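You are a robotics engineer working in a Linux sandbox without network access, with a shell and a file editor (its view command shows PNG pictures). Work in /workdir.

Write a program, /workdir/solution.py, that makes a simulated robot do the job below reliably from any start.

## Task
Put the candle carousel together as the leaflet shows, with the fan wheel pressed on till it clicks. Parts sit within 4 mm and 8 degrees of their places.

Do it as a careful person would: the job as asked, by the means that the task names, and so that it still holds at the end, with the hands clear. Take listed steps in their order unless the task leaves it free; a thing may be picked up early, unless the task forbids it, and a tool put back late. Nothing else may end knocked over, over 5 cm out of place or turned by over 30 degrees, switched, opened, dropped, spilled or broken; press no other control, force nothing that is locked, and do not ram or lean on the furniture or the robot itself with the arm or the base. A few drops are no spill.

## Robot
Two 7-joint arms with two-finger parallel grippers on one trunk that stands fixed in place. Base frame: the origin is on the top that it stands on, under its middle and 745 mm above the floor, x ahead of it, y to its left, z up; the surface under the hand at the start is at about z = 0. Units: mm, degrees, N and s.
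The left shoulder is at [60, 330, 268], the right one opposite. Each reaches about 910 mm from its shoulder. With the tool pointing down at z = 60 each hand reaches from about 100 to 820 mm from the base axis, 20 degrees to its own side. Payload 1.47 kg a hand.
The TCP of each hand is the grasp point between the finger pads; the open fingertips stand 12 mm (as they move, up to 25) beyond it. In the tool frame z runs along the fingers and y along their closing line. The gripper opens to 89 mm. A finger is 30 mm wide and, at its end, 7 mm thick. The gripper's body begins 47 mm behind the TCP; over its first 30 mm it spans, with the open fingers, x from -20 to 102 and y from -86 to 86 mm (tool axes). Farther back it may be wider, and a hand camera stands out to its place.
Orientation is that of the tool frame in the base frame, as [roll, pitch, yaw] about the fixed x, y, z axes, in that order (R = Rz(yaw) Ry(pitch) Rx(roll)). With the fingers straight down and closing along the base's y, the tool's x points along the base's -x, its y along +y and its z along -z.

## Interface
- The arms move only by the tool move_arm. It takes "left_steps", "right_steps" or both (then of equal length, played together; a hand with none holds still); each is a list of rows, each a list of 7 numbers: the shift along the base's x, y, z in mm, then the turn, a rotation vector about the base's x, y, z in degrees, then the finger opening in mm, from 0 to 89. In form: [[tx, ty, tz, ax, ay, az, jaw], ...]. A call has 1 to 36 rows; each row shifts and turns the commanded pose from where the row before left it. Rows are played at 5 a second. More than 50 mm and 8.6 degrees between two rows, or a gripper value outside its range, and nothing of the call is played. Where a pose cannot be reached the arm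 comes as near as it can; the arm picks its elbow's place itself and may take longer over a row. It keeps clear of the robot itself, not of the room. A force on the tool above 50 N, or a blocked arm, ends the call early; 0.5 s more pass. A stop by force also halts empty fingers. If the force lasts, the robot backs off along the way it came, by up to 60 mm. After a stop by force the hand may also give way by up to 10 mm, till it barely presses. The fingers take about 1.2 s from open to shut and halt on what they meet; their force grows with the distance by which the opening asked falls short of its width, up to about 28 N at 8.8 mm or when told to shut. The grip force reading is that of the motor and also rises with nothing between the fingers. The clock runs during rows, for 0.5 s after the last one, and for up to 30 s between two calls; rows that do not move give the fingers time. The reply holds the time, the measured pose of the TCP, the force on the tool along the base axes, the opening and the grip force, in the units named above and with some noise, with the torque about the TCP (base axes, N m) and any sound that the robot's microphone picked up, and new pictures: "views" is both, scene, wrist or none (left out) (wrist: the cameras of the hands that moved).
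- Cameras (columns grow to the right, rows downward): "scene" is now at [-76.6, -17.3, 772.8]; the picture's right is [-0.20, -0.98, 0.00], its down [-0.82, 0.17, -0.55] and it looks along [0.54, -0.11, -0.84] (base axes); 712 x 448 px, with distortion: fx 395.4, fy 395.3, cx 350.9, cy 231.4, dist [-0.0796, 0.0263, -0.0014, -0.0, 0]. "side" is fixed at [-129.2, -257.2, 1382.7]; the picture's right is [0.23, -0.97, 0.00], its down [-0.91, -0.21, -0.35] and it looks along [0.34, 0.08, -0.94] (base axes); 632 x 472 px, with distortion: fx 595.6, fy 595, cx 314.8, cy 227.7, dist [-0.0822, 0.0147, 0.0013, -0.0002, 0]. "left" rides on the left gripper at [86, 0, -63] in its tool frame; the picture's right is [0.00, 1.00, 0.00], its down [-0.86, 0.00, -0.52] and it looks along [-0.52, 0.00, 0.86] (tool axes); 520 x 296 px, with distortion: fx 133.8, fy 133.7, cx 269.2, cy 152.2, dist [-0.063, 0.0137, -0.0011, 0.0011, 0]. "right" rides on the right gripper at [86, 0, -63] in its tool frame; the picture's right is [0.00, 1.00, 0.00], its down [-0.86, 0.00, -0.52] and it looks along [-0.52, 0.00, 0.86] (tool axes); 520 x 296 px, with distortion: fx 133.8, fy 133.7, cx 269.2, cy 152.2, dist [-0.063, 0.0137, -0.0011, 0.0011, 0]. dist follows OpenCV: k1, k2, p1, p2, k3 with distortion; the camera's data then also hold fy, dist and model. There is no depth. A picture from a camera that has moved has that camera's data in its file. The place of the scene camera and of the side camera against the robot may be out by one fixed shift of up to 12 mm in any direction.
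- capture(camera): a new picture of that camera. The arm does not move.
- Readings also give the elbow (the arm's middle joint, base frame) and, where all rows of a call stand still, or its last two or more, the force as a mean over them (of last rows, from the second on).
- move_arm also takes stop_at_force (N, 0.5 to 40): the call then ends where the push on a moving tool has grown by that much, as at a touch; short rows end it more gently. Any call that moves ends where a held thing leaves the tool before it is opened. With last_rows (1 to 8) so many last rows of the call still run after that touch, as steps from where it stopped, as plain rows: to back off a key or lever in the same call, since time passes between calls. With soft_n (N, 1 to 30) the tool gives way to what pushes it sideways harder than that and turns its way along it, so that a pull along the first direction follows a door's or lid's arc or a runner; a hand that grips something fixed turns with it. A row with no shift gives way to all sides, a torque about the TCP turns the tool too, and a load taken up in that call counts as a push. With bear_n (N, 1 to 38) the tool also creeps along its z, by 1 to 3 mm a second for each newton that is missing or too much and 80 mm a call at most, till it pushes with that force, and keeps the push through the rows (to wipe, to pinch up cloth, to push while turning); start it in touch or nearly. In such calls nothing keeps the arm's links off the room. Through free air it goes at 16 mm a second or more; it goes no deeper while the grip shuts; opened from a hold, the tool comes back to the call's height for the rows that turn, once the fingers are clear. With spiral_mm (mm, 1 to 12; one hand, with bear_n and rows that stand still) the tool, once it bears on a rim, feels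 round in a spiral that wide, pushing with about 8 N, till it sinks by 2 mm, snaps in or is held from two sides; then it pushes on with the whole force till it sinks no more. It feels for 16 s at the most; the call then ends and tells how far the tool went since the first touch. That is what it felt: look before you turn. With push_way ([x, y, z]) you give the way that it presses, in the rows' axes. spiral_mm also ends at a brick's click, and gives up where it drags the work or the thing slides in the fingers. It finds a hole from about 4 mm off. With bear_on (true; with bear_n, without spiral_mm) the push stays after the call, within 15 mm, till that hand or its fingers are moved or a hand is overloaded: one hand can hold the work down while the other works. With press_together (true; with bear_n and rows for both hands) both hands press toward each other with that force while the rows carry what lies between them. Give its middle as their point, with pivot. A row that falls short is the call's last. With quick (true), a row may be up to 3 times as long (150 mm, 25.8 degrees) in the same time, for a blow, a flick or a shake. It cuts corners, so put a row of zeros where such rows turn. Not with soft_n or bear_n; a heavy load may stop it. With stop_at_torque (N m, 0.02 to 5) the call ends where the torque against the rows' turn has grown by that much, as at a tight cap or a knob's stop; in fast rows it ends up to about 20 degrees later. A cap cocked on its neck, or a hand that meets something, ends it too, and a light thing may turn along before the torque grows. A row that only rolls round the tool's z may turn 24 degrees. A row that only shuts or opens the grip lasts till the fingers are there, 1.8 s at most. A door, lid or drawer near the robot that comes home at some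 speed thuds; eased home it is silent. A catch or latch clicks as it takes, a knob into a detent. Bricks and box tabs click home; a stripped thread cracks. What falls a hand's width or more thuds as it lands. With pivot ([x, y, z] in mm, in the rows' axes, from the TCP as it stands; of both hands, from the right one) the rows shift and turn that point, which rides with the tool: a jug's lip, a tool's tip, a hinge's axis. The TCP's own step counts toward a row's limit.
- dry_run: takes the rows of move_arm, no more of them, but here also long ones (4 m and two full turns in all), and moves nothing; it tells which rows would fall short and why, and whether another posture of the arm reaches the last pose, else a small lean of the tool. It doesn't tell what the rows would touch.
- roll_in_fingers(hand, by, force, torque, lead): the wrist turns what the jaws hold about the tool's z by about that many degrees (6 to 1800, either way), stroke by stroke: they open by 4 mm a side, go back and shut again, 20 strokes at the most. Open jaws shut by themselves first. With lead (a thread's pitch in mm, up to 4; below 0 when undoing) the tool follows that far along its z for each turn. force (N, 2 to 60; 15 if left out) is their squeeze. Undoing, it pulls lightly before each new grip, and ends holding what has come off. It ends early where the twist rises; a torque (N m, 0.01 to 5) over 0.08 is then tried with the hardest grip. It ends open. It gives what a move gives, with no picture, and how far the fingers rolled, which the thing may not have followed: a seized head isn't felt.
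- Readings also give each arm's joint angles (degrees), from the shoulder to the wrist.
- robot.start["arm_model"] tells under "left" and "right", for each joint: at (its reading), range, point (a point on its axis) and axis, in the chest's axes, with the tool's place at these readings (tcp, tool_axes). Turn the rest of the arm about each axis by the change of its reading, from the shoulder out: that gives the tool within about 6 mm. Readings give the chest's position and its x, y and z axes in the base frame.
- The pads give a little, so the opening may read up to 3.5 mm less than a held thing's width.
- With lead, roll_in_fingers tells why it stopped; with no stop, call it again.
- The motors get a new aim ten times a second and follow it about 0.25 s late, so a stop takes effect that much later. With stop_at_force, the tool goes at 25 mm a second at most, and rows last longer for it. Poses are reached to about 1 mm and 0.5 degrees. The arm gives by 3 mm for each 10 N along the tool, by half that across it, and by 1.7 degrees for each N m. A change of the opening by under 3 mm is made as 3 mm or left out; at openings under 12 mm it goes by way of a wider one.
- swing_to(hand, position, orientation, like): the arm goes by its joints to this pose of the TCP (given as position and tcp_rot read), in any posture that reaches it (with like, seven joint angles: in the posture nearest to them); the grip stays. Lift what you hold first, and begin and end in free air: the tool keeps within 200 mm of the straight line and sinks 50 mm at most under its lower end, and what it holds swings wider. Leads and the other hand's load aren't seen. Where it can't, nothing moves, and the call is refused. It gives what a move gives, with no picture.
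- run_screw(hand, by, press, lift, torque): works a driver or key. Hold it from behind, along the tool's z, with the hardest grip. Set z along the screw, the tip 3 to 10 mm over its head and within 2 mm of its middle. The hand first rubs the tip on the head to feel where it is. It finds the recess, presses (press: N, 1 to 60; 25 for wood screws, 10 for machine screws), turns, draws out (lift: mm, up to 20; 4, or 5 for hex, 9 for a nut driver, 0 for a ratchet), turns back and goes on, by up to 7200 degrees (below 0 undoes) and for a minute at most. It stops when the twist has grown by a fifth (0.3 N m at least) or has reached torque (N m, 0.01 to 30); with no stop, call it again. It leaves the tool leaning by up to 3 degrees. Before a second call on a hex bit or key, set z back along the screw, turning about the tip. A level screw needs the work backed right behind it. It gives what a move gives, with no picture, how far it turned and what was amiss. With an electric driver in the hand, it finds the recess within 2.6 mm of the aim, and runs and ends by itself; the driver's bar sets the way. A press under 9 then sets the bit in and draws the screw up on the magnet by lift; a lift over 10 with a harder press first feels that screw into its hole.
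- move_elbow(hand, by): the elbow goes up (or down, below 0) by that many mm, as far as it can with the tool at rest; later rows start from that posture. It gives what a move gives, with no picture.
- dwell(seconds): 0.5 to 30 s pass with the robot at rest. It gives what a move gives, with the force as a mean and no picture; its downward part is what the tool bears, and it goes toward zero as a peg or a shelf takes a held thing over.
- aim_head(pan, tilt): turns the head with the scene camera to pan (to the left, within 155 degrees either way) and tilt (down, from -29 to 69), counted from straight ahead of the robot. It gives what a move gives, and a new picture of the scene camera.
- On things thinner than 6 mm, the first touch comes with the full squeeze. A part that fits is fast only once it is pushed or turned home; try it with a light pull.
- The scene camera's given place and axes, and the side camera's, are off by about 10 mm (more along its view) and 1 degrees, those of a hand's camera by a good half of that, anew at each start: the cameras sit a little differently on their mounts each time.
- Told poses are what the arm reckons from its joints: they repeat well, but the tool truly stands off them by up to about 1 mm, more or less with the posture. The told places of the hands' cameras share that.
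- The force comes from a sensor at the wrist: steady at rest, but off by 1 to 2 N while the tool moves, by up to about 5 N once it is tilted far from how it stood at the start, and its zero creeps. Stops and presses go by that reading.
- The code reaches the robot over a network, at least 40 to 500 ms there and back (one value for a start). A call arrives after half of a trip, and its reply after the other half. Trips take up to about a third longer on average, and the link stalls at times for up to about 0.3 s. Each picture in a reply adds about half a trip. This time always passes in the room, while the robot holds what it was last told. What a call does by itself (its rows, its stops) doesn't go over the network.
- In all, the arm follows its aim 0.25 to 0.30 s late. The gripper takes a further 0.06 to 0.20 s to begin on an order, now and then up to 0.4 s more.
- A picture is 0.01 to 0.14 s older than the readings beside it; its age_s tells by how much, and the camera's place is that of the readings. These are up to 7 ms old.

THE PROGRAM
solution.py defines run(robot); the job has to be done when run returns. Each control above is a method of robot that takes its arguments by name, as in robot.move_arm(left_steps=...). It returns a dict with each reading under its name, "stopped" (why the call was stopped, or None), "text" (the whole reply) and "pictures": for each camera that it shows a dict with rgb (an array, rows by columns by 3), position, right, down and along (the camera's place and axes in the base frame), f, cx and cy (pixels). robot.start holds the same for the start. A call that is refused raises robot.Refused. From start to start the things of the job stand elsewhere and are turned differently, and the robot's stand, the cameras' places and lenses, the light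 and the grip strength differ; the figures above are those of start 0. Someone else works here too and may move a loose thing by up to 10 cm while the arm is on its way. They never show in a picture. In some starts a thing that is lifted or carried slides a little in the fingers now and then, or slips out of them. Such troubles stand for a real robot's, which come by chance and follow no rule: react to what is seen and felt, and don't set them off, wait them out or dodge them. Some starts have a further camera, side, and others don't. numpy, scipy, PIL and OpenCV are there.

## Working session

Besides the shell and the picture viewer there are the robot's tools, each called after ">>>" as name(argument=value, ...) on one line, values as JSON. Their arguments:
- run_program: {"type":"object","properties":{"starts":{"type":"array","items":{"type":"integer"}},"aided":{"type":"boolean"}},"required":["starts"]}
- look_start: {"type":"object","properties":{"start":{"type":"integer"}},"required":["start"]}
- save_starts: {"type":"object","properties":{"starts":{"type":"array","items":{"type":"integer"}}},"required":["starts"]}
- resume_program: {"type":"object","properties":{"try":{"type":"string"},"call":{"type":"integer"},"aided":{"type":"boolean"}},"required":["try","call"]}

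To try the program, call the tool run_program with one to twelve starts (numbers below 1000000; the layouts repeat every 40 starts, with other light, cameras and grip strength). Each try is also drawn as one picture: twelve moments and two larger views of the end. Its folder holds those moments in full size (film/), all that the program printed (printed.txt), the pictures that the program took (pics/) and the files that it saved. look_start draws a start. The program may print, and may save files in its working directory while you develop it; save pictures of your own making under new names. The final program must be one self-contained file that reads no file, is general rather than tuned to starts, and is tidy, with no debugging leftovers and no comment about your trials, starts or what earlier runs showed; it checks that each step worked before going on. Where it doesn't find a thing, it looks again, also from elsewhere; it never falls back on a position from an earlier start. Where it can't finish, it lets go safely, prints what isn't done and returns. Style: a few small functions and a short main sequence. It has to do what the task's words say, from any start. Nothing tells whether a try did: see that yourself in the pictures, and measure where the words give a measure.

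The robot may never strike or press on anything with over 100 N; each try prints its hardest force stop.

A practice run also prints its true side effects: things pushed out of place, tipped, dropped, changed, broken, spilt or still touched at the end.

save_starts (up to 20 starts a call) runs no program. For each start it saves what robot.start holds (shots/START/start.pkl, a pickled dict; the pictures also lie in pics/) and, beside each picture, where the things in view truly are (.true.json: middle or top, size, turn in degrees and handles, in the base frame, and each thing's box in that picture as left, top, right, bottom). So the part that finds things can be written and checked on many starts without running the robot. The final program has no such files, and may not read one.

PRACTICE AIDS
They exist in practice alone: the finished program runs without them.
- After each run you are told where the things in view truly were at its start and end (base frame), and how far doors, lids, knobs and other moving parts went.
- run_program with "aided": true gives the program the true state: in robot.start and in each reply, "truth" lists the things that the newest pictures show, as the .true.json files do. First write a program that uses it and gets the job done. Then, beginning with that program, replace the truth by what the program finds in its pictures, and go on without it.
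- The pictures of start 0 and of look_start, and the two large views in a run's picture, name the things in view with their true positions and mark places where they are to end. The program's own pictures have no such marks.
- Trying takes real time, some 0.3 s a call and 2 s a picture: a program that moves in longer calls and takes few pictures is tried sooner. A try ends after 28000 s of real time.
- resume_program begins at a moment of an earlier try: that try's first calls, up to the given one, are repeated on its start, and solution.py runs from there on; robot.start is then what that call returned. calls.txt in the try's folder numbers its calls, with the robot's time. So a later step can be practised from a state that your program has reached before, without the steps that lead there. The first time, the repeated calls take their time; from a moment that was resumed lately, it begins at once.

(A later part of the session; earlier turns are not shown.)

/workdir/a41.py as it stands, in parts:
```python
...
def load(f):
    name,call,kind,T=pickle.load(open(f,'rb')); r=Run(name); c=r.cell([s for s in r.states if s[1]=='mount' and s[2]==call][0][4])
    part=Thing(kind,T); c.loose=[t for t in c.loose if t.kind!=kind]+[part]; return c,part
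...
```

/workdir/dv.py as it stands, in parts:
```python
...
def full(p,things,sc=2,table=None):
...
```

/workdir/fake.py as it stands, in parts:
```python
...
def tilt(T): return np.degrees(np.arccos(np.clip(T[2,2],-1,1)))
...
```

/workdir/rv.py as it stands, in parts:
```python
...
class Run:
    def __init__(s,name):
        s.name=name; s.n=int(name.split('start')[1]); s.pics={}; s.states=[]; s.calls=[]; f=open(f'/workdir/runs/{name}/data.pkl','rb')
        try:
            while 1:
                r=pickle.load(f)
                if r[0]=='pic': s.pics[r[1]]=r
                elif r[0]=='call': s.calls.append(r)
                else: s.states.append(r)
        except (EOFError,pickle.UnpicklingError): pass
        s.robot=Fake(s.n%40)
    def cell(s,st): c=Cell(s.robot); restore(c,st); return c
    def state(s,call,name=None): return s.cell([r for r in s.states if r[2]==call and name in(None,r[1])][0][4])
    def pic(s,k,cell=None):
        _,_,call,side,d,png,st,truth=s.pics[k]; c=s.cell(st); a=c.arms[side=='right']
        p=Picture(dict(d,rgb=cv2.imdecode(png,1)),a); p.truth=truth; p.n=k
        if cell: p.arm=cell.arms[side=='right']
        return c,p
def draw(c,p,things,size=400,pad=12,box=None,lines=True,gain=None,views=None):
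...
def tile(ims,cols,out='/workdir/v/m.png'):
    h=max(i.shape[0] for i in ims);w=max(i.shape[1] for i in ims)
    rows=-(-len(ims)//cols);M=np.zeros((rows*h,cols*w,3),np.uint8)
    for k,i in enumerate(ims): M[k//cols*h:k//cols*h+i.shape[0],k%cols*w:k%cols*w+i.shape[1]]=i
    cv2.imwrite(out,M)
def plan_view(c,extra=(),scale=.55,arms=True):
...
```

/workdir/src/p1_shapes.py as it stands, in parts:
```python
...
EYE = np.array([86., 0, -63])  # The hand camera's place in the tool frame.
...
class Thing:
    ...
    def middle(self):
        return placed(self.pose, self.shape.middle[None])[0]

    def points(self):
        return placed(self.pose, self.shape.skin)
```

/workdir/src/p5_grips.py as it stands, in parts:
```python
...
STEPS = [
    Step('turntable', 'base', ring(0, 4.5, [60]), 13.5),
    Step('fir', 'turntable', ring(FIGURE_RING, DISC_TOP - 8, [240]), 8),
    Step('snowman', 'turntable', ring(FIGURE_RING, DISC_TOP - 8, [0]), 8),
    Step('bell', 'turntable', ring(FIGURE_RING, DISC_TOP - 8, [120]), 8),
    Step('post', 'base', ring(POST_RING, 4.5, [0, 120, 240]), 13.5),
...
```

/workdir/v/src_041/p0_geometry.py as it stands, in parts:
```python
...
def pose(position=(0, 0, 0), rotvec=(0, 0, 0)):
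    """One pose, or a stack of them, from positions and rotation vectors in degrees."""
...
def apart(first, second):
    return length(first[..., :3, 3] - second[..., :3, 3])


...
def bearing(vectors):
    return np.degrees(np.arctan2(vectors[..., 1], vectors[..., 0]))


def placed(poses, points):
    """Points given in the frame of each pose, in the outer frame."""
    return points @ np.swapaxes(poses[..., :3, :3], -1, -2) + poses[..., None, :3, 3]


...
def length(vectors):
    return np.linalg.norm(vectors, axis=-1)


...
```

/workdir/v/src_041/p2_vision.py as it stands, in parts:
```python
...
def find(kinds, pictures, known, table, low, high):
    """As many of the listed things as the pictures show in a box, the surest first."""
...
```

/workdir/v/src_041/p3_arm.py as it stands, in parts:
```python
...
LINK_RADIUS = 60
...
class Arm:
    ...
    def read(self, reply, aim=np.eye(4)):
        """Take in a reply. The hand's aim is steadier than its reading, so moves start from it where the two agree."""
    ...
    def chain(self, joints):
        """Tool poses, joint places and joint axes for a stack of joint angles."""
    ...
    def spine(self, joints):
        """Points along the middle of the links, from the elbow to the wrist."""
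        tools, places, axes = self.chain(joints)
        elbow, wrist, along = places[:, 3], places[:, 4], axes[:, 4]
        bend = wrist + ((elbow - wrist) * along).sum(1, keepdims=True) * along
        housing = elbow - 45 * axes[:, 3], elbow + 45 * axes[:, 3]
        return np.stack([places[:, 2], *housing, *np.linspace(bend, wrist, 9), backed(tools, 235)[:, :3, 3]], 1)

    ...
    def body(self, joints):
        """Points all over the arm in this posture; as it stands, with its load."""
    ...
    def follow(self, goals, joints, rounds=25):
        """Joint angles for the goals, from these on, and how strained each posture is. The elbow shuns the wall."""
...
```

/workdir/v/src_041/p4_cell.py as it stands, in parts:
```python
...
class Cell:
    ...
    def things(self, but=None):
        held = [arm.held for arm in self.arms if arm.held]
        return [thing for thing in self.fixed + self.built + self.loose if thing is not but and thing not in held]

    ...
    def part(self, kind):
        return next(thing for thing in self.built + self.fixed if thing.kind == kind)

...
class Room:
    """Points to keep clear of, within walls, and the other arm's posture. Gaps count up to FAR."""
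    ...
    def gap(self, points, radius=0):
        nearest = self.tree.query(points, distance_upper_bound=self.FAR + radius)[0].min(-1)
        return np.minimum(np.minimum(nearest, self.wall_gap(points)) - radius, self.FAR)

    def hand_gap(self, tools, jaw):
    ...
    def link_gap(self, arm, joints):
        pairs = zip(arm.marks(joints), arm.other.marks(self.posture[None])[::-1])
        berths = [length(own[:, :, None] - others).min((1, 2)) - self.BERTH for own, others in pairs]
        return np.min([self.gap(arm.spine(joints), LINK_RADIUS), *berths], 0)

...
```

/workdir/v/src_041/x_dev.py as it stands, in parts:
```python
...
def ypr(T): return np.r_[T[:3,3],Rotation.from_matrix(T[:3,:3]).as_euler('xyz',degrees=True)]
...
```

```bash
cd /workdir; export OMP_NUM_THREADS=1; cat > a42.py <<'E'
from rv import *
r=Run('043_start235')
for c in r.calls:
    if 779<c[1]<=785: print(c[1],c[2],{k:(np.array(v).sum(0).round(1) if 'steps' in k else np.round(v,1) if not isinstance(v,str) else v) for k,v in c[3].items()},np.round(c[4][0][0]),c[4][0][1],c[4][0][2],c[5] and c[5][:200],c[6])
c=r.state(784,'mount'); a=c.arms[0]
room=c.room(a)
print('hand gap',room.hand_gap(a.tool[None],a.width),'link',room.link_gap(a,a.joints[None]))
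for t in c.things():
    g=Room(t.points()); print(t.kind,t.middle().round(),g.hand_gap(a.tool[None],a.width).round(1),g.gap(a.spine(a.joints[None]),LINK_RADIUS).round(1)) if g.hand_gap(a.tool[None],a.width)[0]<30 else 0
im=plan_view(c,scale=1.6)[450:950,850:1550]; cv2.imwrite('v/m2.png',im)
print(ypr(c.part('tray').pose))
ks=[k for k,p in r.pics.items() if 183<=p[2]<=224]; print(ks)
ims=[]
for k in ks+[k for k,p in r.pics.items() if 240<=p[2]<=262][:4]:
    c,p=r.pic(k); tt=c.part('turntable'); seat=Thing('snowman',(tt.pose@STEPS[2].seats)[0])
    if length(placed(p.tool,EYE[None])[0]-seat.middle())<230: ims.append(draw(c,p,[seat],size=290))
tile(ims,4)
E
python a42.py; grep -n -B1 -A45 "  hover R snowman" runs/043_start235/trace.txt | cut -c1-200 | head -50; grep -n "finial\[" runs/043_start235/trace.txt | head -3 | cut -c1-400
```

```text
780 move_arm {'left_steps': array([  0.,   0.,   0.,   0.,   0.,   0., 150.])} [ 32. -12.  -1. 139.  12.  51. -83.] [383.6, 98.5, 182.0] [-179.9, -9.8, -107.0] None []
781 move_arm {'left_steps': array([  3.4,  11.3,  69.1,   0.2,  -0.2,   0.1, 150. ])} [ 31. -17.  -2. 132.  10.  64. -82.] [387.1, 109.4, 250.4] [-179.9, -9.8, -107.0] None []
782 swing_to {'hand': 'left', 'position': array([385.7, 104.6, 211.3]), 'orientation': array([-168.2,   15.6,  106.7]), 'like': array([ 25.6, -14.2,  -0.6, 136.4,  22.8,  58.4, 117.9])} [ 22. -14.   3. 136.  24.  58. 117.] [385.4, 104.2, 210.5] [-168.3, 15.7, 106.8] None []
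783 move_arm {'left_steps': array([ -18. ,  -46.6, -141.4,   -0. ,    0. ,   -0. ,  250. ])} [ 27.   4.   9. 144.  36.  32. 110.] [367.8, 58.4, 69.2] [-168.2, 15.7, 106.7] None []
784 move_arm {'left_steps': array([ -0.,  -0., -35.,   0.,   0.,  -0., 600.]), 'stop_at_force': np.int64(4)} [ 27.   9.  10. 143.  40.  28. 106.] [368.4, 56.4, 39.4] [-168.4, 15.9, 106.3] stopped in row 12 (left hand): the force on the tool changed by as much as was asked; the commanded pose now lies on the row's line, as far along as the tool got []
785 swing_to {'hand': 'right', 'position': array([ 270. , -493.4,  400. ]), 'orientation': array([-180.,    0.,   -0.]), 'like': array([-37.9, -38.5,  -0. , 121.8,   0. ,  96.6, -37.9])} [ 27.   9.  10. 143.  40.  28. 105.] [368.1, 56.8, 39.6] [-168.4, 16.0, 106.3] None []
hand gap [5.1] link [35.]
tray [400. 192.  10.] [5.1] [35.]
base [389. -70.  11.] [10.9] [35.]
post [357. -14.  68.] [27.8] [35.]
crown [403. -70. 123.] [18.6] [35.]
vane [389.  -2. 181.] [7.6] [35.]
finial [370.  51.   6.] [7.7] [35.]
[400.  192.2  -0.   -0.    0.   -1.1]
[41, 42, 43, 44, 45, 46, 47, 48, 49, 50]
129- 172  393       hold R w17.2 [ -0.1   0.1   0.5 -58.1   0.3 -68.7] 
130: 175  398   hover R snowman
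131- 181  407     watchers R [406.8 -37.6  80.4 179.9  39.8  59.3] -> R L
132- 182  408     picture 40 R [407.1 -38.  106.6 179.8  39.8  59.3] 
133- 183  409     picture 41 L [ 351.4   92.7  219.1 -179.8   44.8  111.3] 
134- 183  409     carousel by turntable [-0.1 -0.  -0.1]
135- 183  410     fit register [ 0.6  1.3 -0.   0.   0.   0. ] 0.46
136- 183  410     fit register [-0.1 -0.2  0.  -0.   0.  -0. ] 0.43
137- 183  410     hold R w17.2 [-0.8 -0.  -0.7 -0.1  0.2  0.1] 
138- 183  410     measure_held R -> 
139- 183  410    -> [403.6 -43.6  25.   -0.   -0.   59.4] R L
140- 183  410   insert R L snowman [403.6 -43.6  25.   -0.   -0.   59.4]
141- 185  415     lower R [403.6 -43.6  25.   -0.   -0.   59.4] -> -0.10
142- 187  417   confirm R L snowman snowman[404.1 -43.3  24.9  -0.1  -0.   59.5] s0.61
143- 188  418     picture 42 R [424.9  -6.9 121.5 179.9  40.   59.3] 
144- 189  419     picture 43 L [ 351.4   92.7  219.1 -179.8   44.8  111.3] 
145- 189  420     carousel by turntable [-0.7 -0.6 -1.9]
146- 189  420     levelled snowman[403.  -42.2  22.9   0.9  -3.   61.4] s0.22 -> snowman[402.7 -44.5  23.3   0.   -0.   64.1] s0.22
147- 189  420     is_seated snowman[402.7 -44.5  23.3   0.   -0.   64.1] s0.22 -> True
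148- 189  420 mount bell
149- 189  420   locate bell
150- 189  420     look_closer bell[545.9 315.    0.9  -2.1   4.7 174.8] s0.59
151- 197  426       picture 44 L [539.9 308.1 107.2 179.9  29.9  42.1] 
152- 201  428       picture 45 L [ 539.3  319.6  107.4 -179.9   29.8  -37.6] 
153- 201  428       levelled bell[ 544.1  314.3    0.8    0.3    0.5 -179. ] s0.68 -> bell[ 543.9  314.4    0.9    0.     0.  -175.6] s0.68
154- 201  429       levelled finial[550.2 317.1   1.3  -6.    9.6 173.1] s0.51 -> finial[550.2 317.1   1.3  -6.    9.6 173.1] s0.51
155- 201  429      -> bell[ 543.9  314.4    0.9    0.     0.  -175.6] s0.68
156- 201  429    -> bell[ 543.9  314.4    0.9    0.     0.  -175.6] s0.68
157- 201  429   is_seated bell[ 543.9  314.4    0.9    0.     0.  -175.6] s0.68 -> False
158- 201  429   pick_up bell[ 543.9  314.4    0.9    0.     0.  -175.6] s0.68 bell
159- 201  430     plan_pick bell[ 543.9  314.4    0.9    0.     0.  -175.6] s0.68 bell -> cost 3.1 w19 tip[ 1.6 -0.  16.8] z[-0.3 -0.  -0.9] lean 20 L
160- 201  430     take L bell[ 543.9  314.4    0.9    0.     0.  -175.6] s0.68 cost 3.1 w19 tip[ 1.6 -0.  16.8] z[-0.3 -0.  -0.9] lean 20
161- 206  433       picture 46 L [568.9 332.1  98.6 180.   19.8  34.7] 
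162- 206  433       fit take [ 0.1  0.1  0.  -0.   0.  -0. ] 0.44
163- 209  436       hold L w19.1 [  0.2  -0.   -0.1  50.8  -0.  141. ] 
164- 210  438   hover L bell
165- 215  445     watchers L [ 347.1  -71.3   65.5  180.    19.8 -167.3] -> L R
166- 216  446     picture 47 L [ 346.8  -71.4   91.3 -179.9   19.8 -167.2] 
167- 217  447     picture 48 R [ 437.2 -190.3  219.7  179.8   44.9  -56.6] 
168- 217  447     carousel by turntable [1.9 0.3 1.4]
169- 217  447     fit register [-0.6 -0.2 -0.  -0.  -0.   0. ] 0.60
170- 217  447     fit register [ 0.2 -0.2 -0.  -0.  -0.   0. ] 0.54
171- 217  448     hold L w19.1 [-0.   0.1  0.3 -0.  -0.1  0. ] 
172- 217  448     measure_held L -> 
173- 217  448    -> [ 358.8  -69.6   25.    -0.     0.  -166. ] L R
174- 217  448   insert L R bell [ 358.8  -69.6   25.    -0.     0.  -166. ]
175- 219  451     stopped: move_arm stopped in row 17 (left hand): the force on the tool changed by as much as was asked; the commanded pose now lies on the row's line, as far along as t
35:  71  272     find leaflet[543.9 -60.3  -0.   -0.   -0.    0. ] s0.37 stand[543.9 -60.3  -0.   -0.   -0.    0. ] s1.00 base[388.8 -70.1  -0.    0.   -0.   -0.7] s0.64 -691.70 739.90 564.87 -> fir[226.4 242.4  -0.1   2.5   0.4  19.4] s0.89 vane[ 344.5 -450.1   18.6   -2.4    0.5   90. ] s0.88 crown[ 339.3 -264.9   36.8   -0.3   -0.8   59.9] s0.80 candle[366.8 164.9   4.8   0.8   0.4 -32.6] s0.77
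154: 201  429       levelled finial[550.2 317.1   1.3  -6.    9.6 173.1] s0.51 -> finial[550.2 317.1   1.3  -6.    9.6 173.1] s0.51
711: 770 1123     look_closer finial[372.1  74.2   5.7  89.1  55.9  -7.7] s0.49
```

View /workdir/v/m.png

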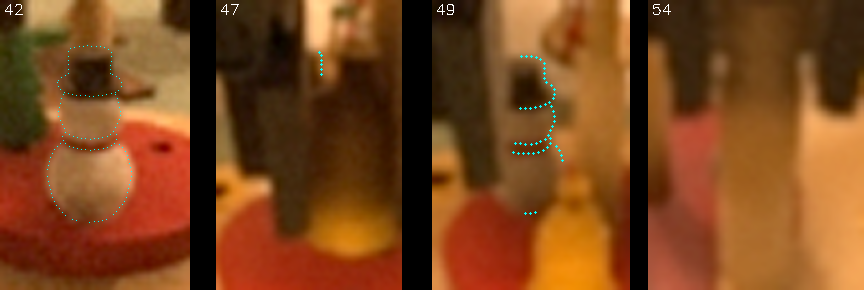

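View /workdir/v/m2.png

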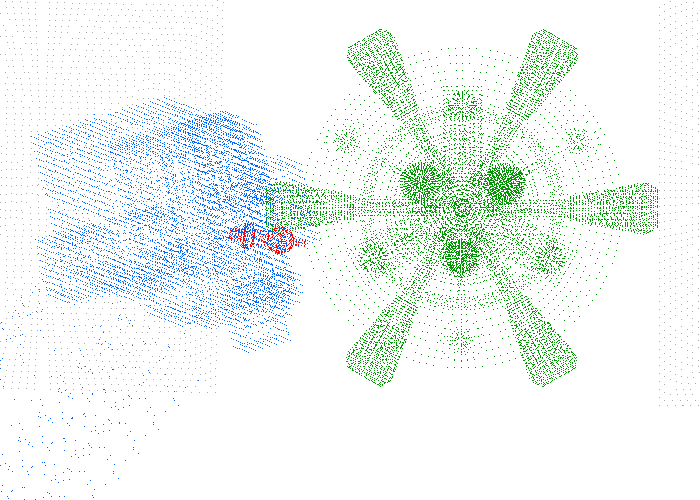

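```bash
cd /workdir; export OMP_NUM_THREADS=1; cat > a43.py <<'E'
from rv import *
import glob,re
for d in sorted(glob.glob('runs/0[34]*_start*')):
    name=d[5:]
    if name[:3] not in('036','037','041','043'): continue
    f=open(d+'/data.pkl','rb')
    while (r:=pickle.load(f))[0]!='state': pass
    s=r[4]; b=s['built'][0][1][:3,3]; out=[]
    for k,T,sure in s['loose']:
        t=Thing(k,T); m=t.middle()-b
        if k in('finial','vane','candle','crown','wheel') and length(m[:2])<(260 if k=='finial' else 175 if k=='vane' else 150): out.append('%s r%.0f az%.0f tilt%.0f s%.2f'%(k,length(m[:2]),bearing(m),tilt(T),sure))
    tr=open(d+'/trace.txt').read(); fin=tr[tr.find('mount finial'):]
    print(name,out,'| finial mounts',fin.count(' mount finial'),'shoves',re.findall(r' shove (\w+)',tr)[:4],'handovers',len(re.findall(r' hand_over . finial',fin)))
E
python a43.py; grep -n -B12 -A8 "arm was blocked" runs/043_start234/trace.txt | cut -c1-200 | head -40
```

```text
036_start200 [] | finial mounts 0 shoves ['vane', 'vane', 'vane', 'vane'] handovers 0
036_start201 [] | finial mounts 0 shoves [] handovers 0
036_start202 [] | finial mounts 0 shoves [] handovers 0
036_start203 ['finial r194 az24 tilt1 s0.84'] | finial mounts 0 shoves [] handovers 0
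036_start204 [] | finial mounts 0 shoves [] handovers 0
036_start205 [] | finial mounts 0 shoves ['crown'] handovers 0
036_start206 ['finial r223 az29 tilt7 s0.75'] | finial mounts 1 shoves [] handovers 0
036_start207 ['finial r216 az128 tilt3 s0.79'] | finial mounts 0 shoves [] handovers 0
036_start208 [] | finial mounts 1 shoves [] handovers 0
036_start209 [] | finial mounts 0 shoves [] handovers 0
037_start210 ['finial r149 az124 tilt3 s0.87'] | finial mounts 0 shoves ['vane', 'vane'] handovers 0
037_start211 ['finial r166 az149 tilt0 s0.95'] | finial mounts 0 shoves [] handovers 0
037_start212 [] | finial mounts 1 shoves [] handovers 0
037_start213 [] | finial mounts 1 shoves [] handovers 0
037_start214 [] | finial mounts 8 shoves [] handovers 2
037_start215 [] | finial mounts 1 shoves [] handovers 0
037_start216 [] | finial mounts 0 shoves [] handovers 0
037_start217 [] | finial mounts 1 shoves [] handovers 2
037_start218 [] | finial mounts 0 shoves ['vane'] handovers 0
037_start219 [] | finial mounts 0 shoves [] handovers 0
037_start240 [] | finial mounts 0 shoves [] handovers 0
041_start220 ['finial r194 az138 tilt5 s0.87'] | finial mounts 0 shoves ['post', 'post', 'post', 'post'] handovers 0
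041_start221 [] | finial mounts 0 shoves ['vane'] handovers 0
041_start222 ['finial r211 az110 tilt2 s0.84'] | finial mounts 0 shoves [] handovers 0
041_start223 [] | finial mounts 0 shoves [] handovers 0
041_start224 ['finial r167 az149 tilt0 s0.89'] | finial mounts 0 shoves [] handovers 0
041_start225 [] | finial mounts 0 shoves [] handovers 0
041_start226 [] | finial mounts 1 shoves [] handovers 0
041_start227 [] | finial mounts 0 shoves [] handovers 0
041_start228 [] | finial mounts 0 shoves [] handovers 0
041_start229 [] | finial mounts 0 shoves [] handovers 0
043_start230 [] | finial mounts 0 shoves [] handovers 0
043_start231 ['finial r198 az135 tilt111 s0.52'] | finial mounts 2 shoves ['vane'] handovers 2
043_start232 ['finial r203 az120 tilt62 s0.58'] | finial mounts 2 shoves [] handovers 2
043_start233 ['vane r132 az-15 tilt171 s0.70'] | finial mounts 0 shoves [] handovers 0
043_start234 [] | finial mounts 0 shoves [] handovers 0
043_start235 ['finial r122 az99 tilt89 s0.49'] | finial mounts 1 shoves ['finial'] handovers 0
043_start236 [] | finial mounts 0 shoves [] handovers 0
043_start237 ['finial r205 az27 tilt5 s0.83'] | finial mounts 0 shoves [] handovers 0
043_start238 [] | finial mounts 1 shoves [] handovers 1
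043_start239 ['finial r210 az127 tilt0 s0.96'] | finial mounts 1 shoves [] handovers 0
40-  78  272       picture 22 L [ 416.2  168.4  217.  -179.8   30.1  101.5] 
41-  78  272       levelled turntable[420.6 130.4   6.3   0.2   0.  -60.1] s0.61 -> turntable[420.3 130.3   6.2   0.   -0.  -60.1] s0.61
42-  78  272      -> turntable[420.3 130.3   6.2   0.   -0.  -60.1] s0.61
43-  78  272    -> turntable[420.3 130.3   6.2   0.   -0.  -60.1] s0.61
44-  78  272   is_seated turntable[420.3 130.3   6.2   0.   -0.  -60.1] s0.61 -> False
45-  78  272   pick_up turntable[420.3 130.3   6.2   0.   -0.  -60.1] s0.61 turntable
46-  78  274     plan_pick turntable[420.3 130.3   6.2   0.   -0.  -60.1] s0.61 turntable -> cost 0.6 w8 tip[  0.  -0. 108.] z[ 0. -0. -1.] lean 0 R
47-  80  276     take R turntable[420.3 130.3   6.2   0.   -0.  -60.1] s0.61 cost 0.6 w8 tip[  0.  -0. 108.] z[ 0. -0. -1.] lean 0
48-  84  279       picture 23 R [ 420.2  129.8  219.9 -179.8    0.2   59.9] 
49-  84  280       fit take [ 0.2 -0.  -0.  -0.  -0.   0.1] 0.55
50-  88  283       hold R w8.0 [   0.1    0.2    0.    -0.4   -0.2 -120.1] 
51-  89  285   hover R turntable
52:  95  291     stopped: move_arm stopped in row 1 (left hand): the arm was blocked; the commanded pose is now the measured one
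53-  95  291     the left forearm leant on something, up to 36 N
54:  95  291     !! travel the left hand was held up: stopped in row 1 (left hand): the arm was blocked; the commanded pose is now the measured one
55:  95  291     !! watchers the left hand was held up: stopped in row 1 (left hand): the arm was blocked; the commanded pose is now the measured one
56:  95  291     !! hover the left hand was held up: stopped in row 1 (left hand): the arm was blocked; the commanded pose is now the measured one
57:  95  291   !! mount the left hand was held up: stopped in row 1 (left hand): the arm was blocked; the commanded pose is now the measured one
58-  95  291 mount turntable
59-  95  291   hover R turntable
60- 102  297     watchers R [ 331.8  -54.2  136.5 -179.9    0.2  -62.1] -> R L
61- 103  298     picture 24 R [332.  -54.6 167.9 180.    0.2 -62. ] 
62- 104  299     picture 25 L [ 394.7  -10.5  160.4 -179.9   44.8   37. ] 
63- 104  299     carousel by base [ 0.2 -0.3  0.1]
64- 104  300     fit register [ 0.2 -0.  -0.   0.   0.  -0. ] 0.68
65- 104  300     fit register [ 0.2  0.5 -0.   0.   0.   0. ] 0.48
```

```bash
cd /workdir; export OMP_NUM_THREADS=1; cat > a42.py <<'E'
from rv import *
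r=Run('043_start234')
for c in r.calls:
    if 90<c[1]<=99: print(c[1],c[2],{k:(np.array(v).sum(0).round(1) if 'steps' in k else np.round(v,1) if not isinstance(v,str) else v) for k,v in c[3].items()},np.round(c[4][0][0]),c[4][0][1],c[4][0][2],c[5] and c[5][:60],c[6])
c=r.state(95,'mount'); a=c.arms[0]
print('walls',c.low,c.high,'right',c.arms[1].joints,ypr(c.arms[1].tool))
for k in (94,95):
    q=np.array([x for x in r.calls if x[1]==k][0][4][0][0]); sp=a.spine(q[None])[0]; print(k,q,'\n',sp.round())
    print('wall',(c.high[1]-sp[:,1]).min()-60,'other arm',Room(c.arms[1].body(c.arms[1].joints)).gap(sp[None],60),[ (t.kind,Room(t.points()).gap(sp[None],60).round()) for t in c.things() if Room(t.points()).gap(sp[None],60)<35])
cv2.imwrite('v/m.png',plan_view(c))
E
python a42.py; grep -l leant runs/0{35,36,37,41,42,43}_*/trace.txt
```

```text
91 swing_to {'hand': 'right', 'position': array([332. , -54.1, 232. ]), 'orientation': array([-179.9,    0.2,   57.9]), 'like': array([ 45.3, -15.6,  -0. , 132.4,   0.1,  63.4, -12.6])} [-10. -48.  -0. 127.  -0. 101. -10.] [270.1, 369.4, 399.7] [-179.9, 0.0, 0.1] None []
92 move_arm {'right_steps': array([  0.,  -0., -64.,   0.,   0.,   0.,   0.])} [-10. -48.  -0. 127.  -0. 101. -10.] [270.0, 369.6, 399.7] [-179.9, 0.0, 0.1] None []
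93 swing_to {'hand': 'left', 'position': array([319.6, 200.1, 397.9]), 'orientation': array([-157.5,    4.4, -107.7]), 'like': array([ 15.5, -54.3,  10. , 137.2,   2.1,  74.5, -85.8])} [ 17. -54.   9. 137.   1.  75. -85.] [319.6, 199.8, 398.2] [-157.6, 4.4, -107.7] None []
94 swing_to {'hand': 'left', 'position': array([229.1,  27.1, 412. ]), 'orientation': array([180. ,  44.9, 141.8]), 'like': array([  41.2,  -60.3,   20.3,  147.6,    4.3,   47.7, -161.2])} [  44.  -60.   19.  148.    2.   48. -159.] [229.2, 26.9, 411.4] [179.9, 44.9, 141.6] None []
95 move_arm {'left_steps': array([  38.3,  -29.9, -254.9,   -0.1,   -0.1,   -0.2,  712. ])} [  67.  -55.    4.  147.  -24.   51. -139.] [230.8, 27.6, 410.7] [-179.9, 44.9, 141.8] stopped in row 1 (left hand): the arm was blocked; the comma ['the left forearm leant on something, up to 36 N']
96 swing_to {'hand': 'left', 'position': array([331.9, 227.1, 393.7]), 'orientation': array([-158.5,    8.4, -103.8]), 'like': array([ 28. , -51.7,   2. , 136.8, -12.1,  76.3, -74.9])} [ 28. -52.   2. 137. -12.  76. -75.] [332.2, 227.2, 393.9] [-158.4, 8.4, -103.7] None []
97 swing_to {'hand': 'left', 'position': array([270., 370., 400.]), 'orientation': array([-180.,    0.,    0.]), 'like': array([-10.8, -48. ,  -0. , 126.6,  -0. , 101.4, -10.8])} [-11. -48.   0. 127.   0. 101. -11.] [270.2, 369.8, 399.6] [180.0, -0.1, -0.1] None []
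98 move_arm {'right_steps': array([-0. , -0.4, 64. , -0. ,  0.1,  0. ,  0. ])} [-11. -48.   0. 127.   0. 101. -11.] [269.9, 369.8, 399.6] [180.0, -0.2, -0.2] None []
99 swing_to {'hand': 'right', 'position': array([331.8, -54.2, 232. ]), 'orientation': array([-179.9,    0.2,  -62.1]), 'like': array([ 45.3, -16. ,  -0. , 132.8,   0.2,  63. , 107.3])} [-11. -48.   0. 127.   0. 101. -11.] [269.9, 369.8, 399.6] [180.0, -0.2, -0.1] None []
walls [-900. -690.   -6.] [ 695.  570. 2000.] right [ 45.  -11.    0.3 139.1   0.3  52.3 -12.8] [ 332.   -54.5  168.  -179.8    0.3   57.9]
94 [  43.6  -59.6   18.8  147.8    1.5   47.5 -159.2] 
 [[-123.  505.  416.]
 [-151.  449.  447.]
 [ -82.  501.  472.]
 [-134.  462.  534.]
 [-108.  428.  534.]
 [ -83.  394.  534.]
 [ -57.  359.  534.]
 [ -32.  325.  535.]
 [  -7.  290.  535.]
 [  19.  256.  535.]
 [  44.  222.  536.]
 [  70.  187.  536.]
 [  99.  130.  578.]]
wall 5.4866198723445905 other arm [35.] []
95 [  66.8  -55.4    4.   147.   -24.2   51.2 -139.1] 
 [[-35. 552. 434.]
 [-68. 507. 475.]
 [ 16. 539. 480.]
 [-30. 519. 555.]
 [-14. 479. 554.]
 [  1. 439. 552.]
 [ 16. 400. 551.]
 [ 32. 360. 550.]
 [ 47. 320. 549.]
 [ 62. 280. 547.]
 [ 78. 240. 546.]
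 [ 93. 200. 545.]
 [101. 130. 577.]]
wall -41.87132816412077 other arm [35.] []
runs/043_start234/trace.txt
```

View /workdir/v/m.png

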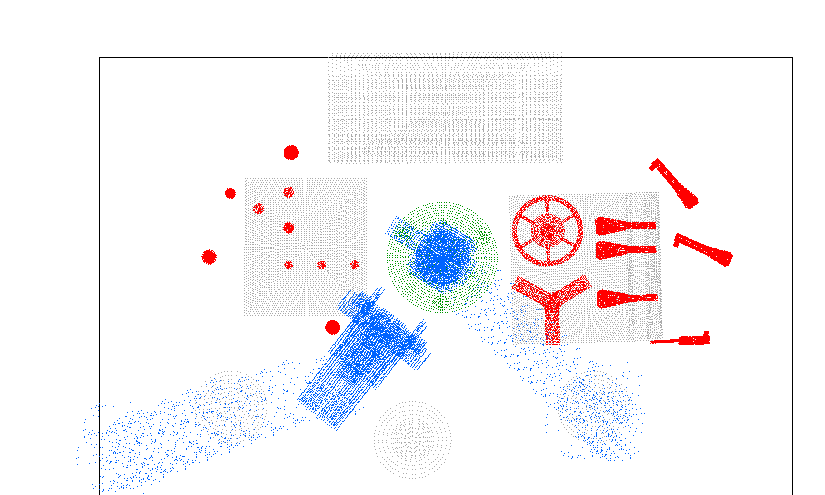

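```bash
cd /workdir; export OMP_NUM_THREADS=1; cat > a44.py <<'E'
from rv import *
import glob
rows=[]
for d in sorted(glob.glob('runs/0[34]*_start*')):
    name=d[5:]
    if name[:3] not in('035','036','037','041','043'): continue
    r=Run(name); c=r.cell(r.states[0][4])
    for i,a in enumerate(c.arms):
        cs=[(p,x) for p,x in zip(r.calls,r.calls[1:]) if x[2]=='move_arm' and a.side+'_steps' in x[3] and x[1]>8]
        q0=np.array([p[4][i][0] for p,x in cs],float); q1=np.array([x[4][i][0] for p,x in cs],float)
        T1,P1,_=a.chain(q1); qp=a.follow(T1,q0,12)[0]; Pp=a.chain(qp)[1]; T0,P0,_=a.chain(q0)
        wall=lambda q:(a.sign*(a.wall-a.spine(q)[...,1])).min(1)-60
        rows.append(np.c_[np.full(len(q0),r.n),[x[1] for p,x in cs],np.full(len(q0),i),q0,q1,length(P1[:,2]-Pp[:,2]),wall(q0),wall(qp),wall(q1),apart(T0,T1)])
    del r
R=np.concatenate(rows); np.save('v/elb.npy',R); print(R.shape, a.limits)
E
python a44.py; python - <<'E'
import numpy as np
np.set_printoptions(suppress=True,precision=0,linewidth=200)
R=np.load('/workdir/v/elb.npy')
print('left, least wall gap after the move'); L=R[R[:,2]==0]; print(L[np.argsort(L[:,20])[:16]].round().astype(int))
print('largest elbow deviations'); print(R[np.argsort(-R[:,17])[:22]].round().astype(int))
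for lo,hi in((0,90),(90,120),(120,135),(135,145),(145,152),(152,158),(158,180)):
    m=(abs(R[:,9])>=lo)&(abs(R[:,9])<hi); print(lo,hi,m.sum(),np.percentile(R[m,17],[50,90,99,100]) if m.any() else '')
for lo,hi in((-90,-65),(-65,-58),(-58,-52),(-52,-45),(-45,-30),(-30,90)):
    m=(R[:,4]>=lo)&(R[:,4]<hi); print('j2',lo,hi,m.sum(),np.percentile(R[m,17],[50,90,99,100]) if m.any() else '')
E
```

```text
(29793, 22) [[-175.  -80. -175.   -3. -175.    5. -175.]
 [ 175.  118.  175.  181.  175.  178.  175.]]
left, least wall gap after the move
[[ 234   95    0   44  -60   19  148    2   48 -159   67  -55    4  147  -24   51 -139  112    5   13  -42    2]
 [  91  221    0   23  -63   37  173   78   38  116   31  -60   32  174   74   31  119   41   27   30   -1    3]
 [  91  229    0   31  -60   32  174   74   31  119   31  -60   32  174   74   31  119   41   -1   30   -1    0]
 [  91  223    0   31  -60   32  174   74   31  119   31  -60   32  174   74   31  119   41   -1   30   -1    0]
 [  91  474    0   50  -25    0  162  -41   50  -63   55  -33    4  157  -32   64  -67   43   36   24    0   70]
 [  88  654    0   27  -33    6  118    4   94   32   23  -50  -10  127   -8  103   15   42   45   41    3  171]
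 [ 235  667    0   46  -36   19  145  -18   31 -139   50  -50    5  155  -17   32 -150   30   50   23    4   89]
 [ 211  660    0   27  -32    6  118    4   94   32   23  -50  -10  127   -7  103   15   41   45   40    4  171]
 [ 207  794    0   54  -26   13  165   -6   42  -74   56  -31   12  163   -5   50  -76    9   27   12    5   31]
 [ 224  722    0   28  -32    6  118    3   95   33   23  -50   -9  127   -7  103   15   38   45   40    6  171]
 [  91  661    0   27  -33    6  118    3   94   33   22  -50   -9  127   -7  103   14   38   44   41    7  171]
 [ 225   86    0   61  -23    8  148  -11   60   53   61  -27    8  142  -10   70   50   12   28   18   12   57]
 [ 228   80    0  -18  -29    1  149   20   70  -17  -21  -16   -4  138   17   70  -24    6   82   13   13   80]
 [ 228   82    0  -21  -16   -4  138   17   69  -24  -21  -16   -4  138   17   69  -24    6   13   13   13    0]
 [ 228   81    0  -21  -16   -4  138   17   70  -24  -21  -16   -4  138   17   69  -24    6   13   13   13    0]
 [ 113  418    0   51  -21   -1  158  -38   54  -56   57  -27    1  151  -31   68  -59   27   44   29   14   70]]
largest elbow deviations
[[ 211   69    1   27  -75    5  173   16   59  -26   79 -116  -70  181  -81   93   27  341  199  233   55   94]
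 [ 208   71    1   27  -75    6  173   16   59  -25   80 -116  -69  181  -81   93   28  337  191  219   51   94]
 [  88   69    1   30  -75    6  173   15   58  -23   82 -113  -68  181  -81   91   30  329  183  211   49   94]
 [ 201   72    1   99 -102  -33  170  -52   91   40  100  -97  -48  161  -65   89   33  317   43  148   45   81]
 [ 201   69    1   35  -83    6  175   13   64  -16   91 -116  -55  181  -71   96   37  314  156  148   56   75]
 [ 211   71    1   80 -116  -69  181  -81   93   27   92 -100  -39  168  -54   88   32  308   55  169   36   95]
 [ 211   72    1   92 -100  -39  168  -54   88   32   95  -93  -52  158  -66   84   26  305   36  164   40   80]
 [ 201   70    1   91 -116  -55  181  -71   96   37   91 -116  -55  181  -71   96   37  304   56  134   56    0]
 [ 208   74    1   92  -99  -38  168  -54   87   33   96  -93  -51  158  -66   84   27  304   33  157   37   81]
 [ 201   71    1   91 -116  -55  181  -71   96   37   99 -102  -33  170  -52   91   40  304   56  135   43   75]
 [ 208   73    1   81 -116  -68  181  -81   93   29   92  -99  -38  168  -54   87   33  303   50  159   33   94]
 [  91   69    1   27  -75    5  173   16   59  -26   76 -104  -66  181  -77   81   27  302  191  228   34   95]
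 [  88   72    1   93  -97  -38  168  -54   86   34   96  -92  -51  158  -66   83   28  295   36  155   39   81]
 [  91   71    1   76 -104  -66  181  -76   81   27   90  -97  -38  168  -53   85   31  294   34  162   31   96]
 [  88   71    1   82 -113  -68  181  -81   91   31   93  -97  -38  168  -54   86   34  291   49  150   36   95]
 [  91   72    1   90  -97  -38  168  -53   85   31   94  -90  -52  158  -64   81   26  288   31  158   35   80]
 [ 208   72    1   80 -116  -69  181  -81   93   28   81 -116  -68  181  -81   93   29  288   51  134   50    0]
 [ 211   70    1   79 -116  -70  181  -81   93   27   80 -116  -69  181  -81   93   27  288   55  140   55    1]
 [  88   70    1   82 -113  -68  181  -81   91   30   82 -113  -68  181  -81   91   31  273   49  121   49    0]
 [ 205   68    1   28  -66    2  170   13   53  -26   72  -84  -62  178  -71   62   24  268  195  251   42   96]
 [ 224   69    1   31  -73    6  172   14   56  -21   74  -89  -59  181  -70   66   28  254  185  226   45   93]
 [ 207   68    1   37  -69    2  171    8   54  -16   76  -85  -59  180  -71   64   30  244  168  213   50   96]]
0 90 25719 [  2.   8.  41. 341.]
90 120 2045 [  2.   9.  36. 123.]
120 135 693 [  3.  12. 140. 152.]
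135 145 537 [  5.  16.  32. 146.]
145 152 392 [  3.  12.  67. 135.]
152 158 292 [  2.   8.  24. 137.]
158 180 115 [  2.   8.  53. 112.]
j2 -90 -65 145 [ 45. 232. 333. 341.]
j2 -65 -58 221 [  3.  42. 122. 193.]
j2 -58 -52 143 [ 10.  39. 112. 146.]
j2 -52 -45 375 [ 18.  41.  77. 123.]
j2 -45 -30 1779 [  4.  32.  72. 152.]
j2 -30 90 27115 [  2.   7.  22. 189.]
```

```bash
cd /workdir; python - <<'E'
import numpy as np
np.set_printoptions(suppress=True,precision=0,linewidth=200)
R=np.load('/workdir/v/elb.npy'); R=R[R[:,21]>1]
out=R[:,19]-R[:,20]
L=R[(R[:,2]==0)]; o=L[:,19]-L[:,20]
seen=[]
for r in L[np.argsort(-o)[:70]]:
    if all(abs(r[3:10]-s).max()>8 for s in seen): seen.append(r[3:10]); print(r[:2].astype(int),r[3:10].round().astype(int),r[10:17].round().astype(int),'wall start/pred/end',r[18:21].round(),'move',r[21].round())
print(len(L),(o>20).sum(),(o>35).sum())
j2=np.minimum(L[:,4],L[:,11]); 
for name,m in dict(j2=L[:,4]<-50,j7=abs(L[:,9])>150,both=(L[:,4]<-45)&(abs(L[:,9])>140),j4=L[:,6]>165).items(): print(name,m.sum(),np.percentile(o[m],[50,90,100]),'near wall',(L[m,18]<50).sum())
E
```

```text
[234  95] [  44  -60   19  148    2   48 -159] [  67  -55    4  147  -24   51 -139] wall start/pred/end [  5.  13. -42.] move 2.0
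[212 211] [ 15 -38   8 121   5  96  22] [ 11 -50 -11 126  -8 102   2] wall start/pred/end [109. 129.  91.] move 171.0
[231 113] [ 26 -14 -29 152 -14  70  -6] [ 26 -16 -28 151 -15  74  -5] wall start/pred/end [101. 134.  96.] move 16.0
[ 88 654] [ 27 -33   6 118   4  94  32] [ 23 -50 -10 127  -8 103  15] wall start/pred/end [45. 41.  3.] move 171.0
[231 111] [ 40   2 -19 114   4  94   7] [ 26 -14 -29 152 -14  70  -6] wall start/pred/end [163. 134. 101.] move 246.0
[ 91 221] [ 23 -63  37 173  78  38 116] [ 31 -60  32 174  74  31 119] wall start/pred/end [27. 30. -1.] move 3.0
[210 869] [ 15  54  32  26  16 128  70] [ -2  34  31  59  19 122  54] wall start/pred/end [232. 183. 153.] move 99.0
[ 93 128] [ 22  18  24 125  37  38  73] [ 22  21  24 125  38  36  71] wall start/pred/end [162. 196. 168.] move 20.0
[202 125] [ 19 -13 -16 169 -37  38 147] [ 20 -25 -15 168 -32  50 141] wall start/pred/end [111. 118.  92.] move 44.0
[84 96] [ 35 -50  16 169  58  26 121] [ 46 -40  12 171  75  12 105] wall start/pred/end [51. 70. 44.] move 51.0
[202 119] [ 36 -12   5 130  -8  80 155] [ 23 -23 -14 166 -29  51 144] wall start/pred/end [139. 117.  92.] move 248.0
[ 84 107] [ 46 -40  12 171  75  12 105] [ 44 -41  10 171  72  14 104] wall start/pred/end [44. 70. 46.] move 14.0
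[ 93 122] [ 17   0  22 136  41  49  68] [ 21  17  24 124  37  39  73] wall start/pred/end [126. 185. 161.] move 89.0
[ 91 474] [ 50 -25   0 162 -41  50 -63] [ 55 -33   4 157 -32  64 -67] wall start/pred/end [36. 24.  0.] move 70.0
[225 173] [ 20 -14 -14 155   2  68  10] [ 19 -19 -14 153   2  75  12] wall start/pred/end [63. 78. 55.] move 32.0
[212 256] [ 20 -34   1 162  40  38 103] [ 12 -22 -12 151  35  44  87] wall start/pred/end [ 99. 133. 111.] move 114.0
[202 122] [ 23 -23 -14 166 -29  51 144] [ 21 -19 -15 168 -32  46 144] wall start/pred/end [ 92. 122. 100.] move 22.0
[234 192] [ 20 -24 -11 163 -43  55 -51] [ 20 -23 -11 163 -43  54 -51] wall start/pred/end [103. 123. 103.] move 1.0
[208 178] [ 48 -17   3 134 -22  84 -43] [ 36 -22 -12 162 -42  57 -46] wall start/pred/end [62. 58. 38.] move 205.0
[234 191] [ 33 -22   2 149 -26  72 -45] [ 20 -24 -11 163 -43  55 -51] wall start/pred/end [112. 122. 103.] move 135.0
[235 667] [  46  -36   19  145  -18   31 -139] [  50  -50    5  155  -17   32 -150] wall start/pred/end [50. 23.  4.] move 89.0
[223 443] [  4 -45   4 125   3 100   7] [  2 -48  -6 126  -4 102  -3] wall start/pred/end [126. 140. 122.] move 85.0
[231 286] [ 41  25  19  97 -13  69 -20] [ 42  27  19  98 -14  65 -19] wall start/pred/end [263. 286. 268.] move 25.0
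11137 41 16
j2 78 [-0.  6. 55.] near wall 24
j7 290 [ 1.  4. 55.] near wall 5
both 17 [-0.  8. 55.] near wall 6
j4 107 [-0.  8. 30.] near wall 25
```

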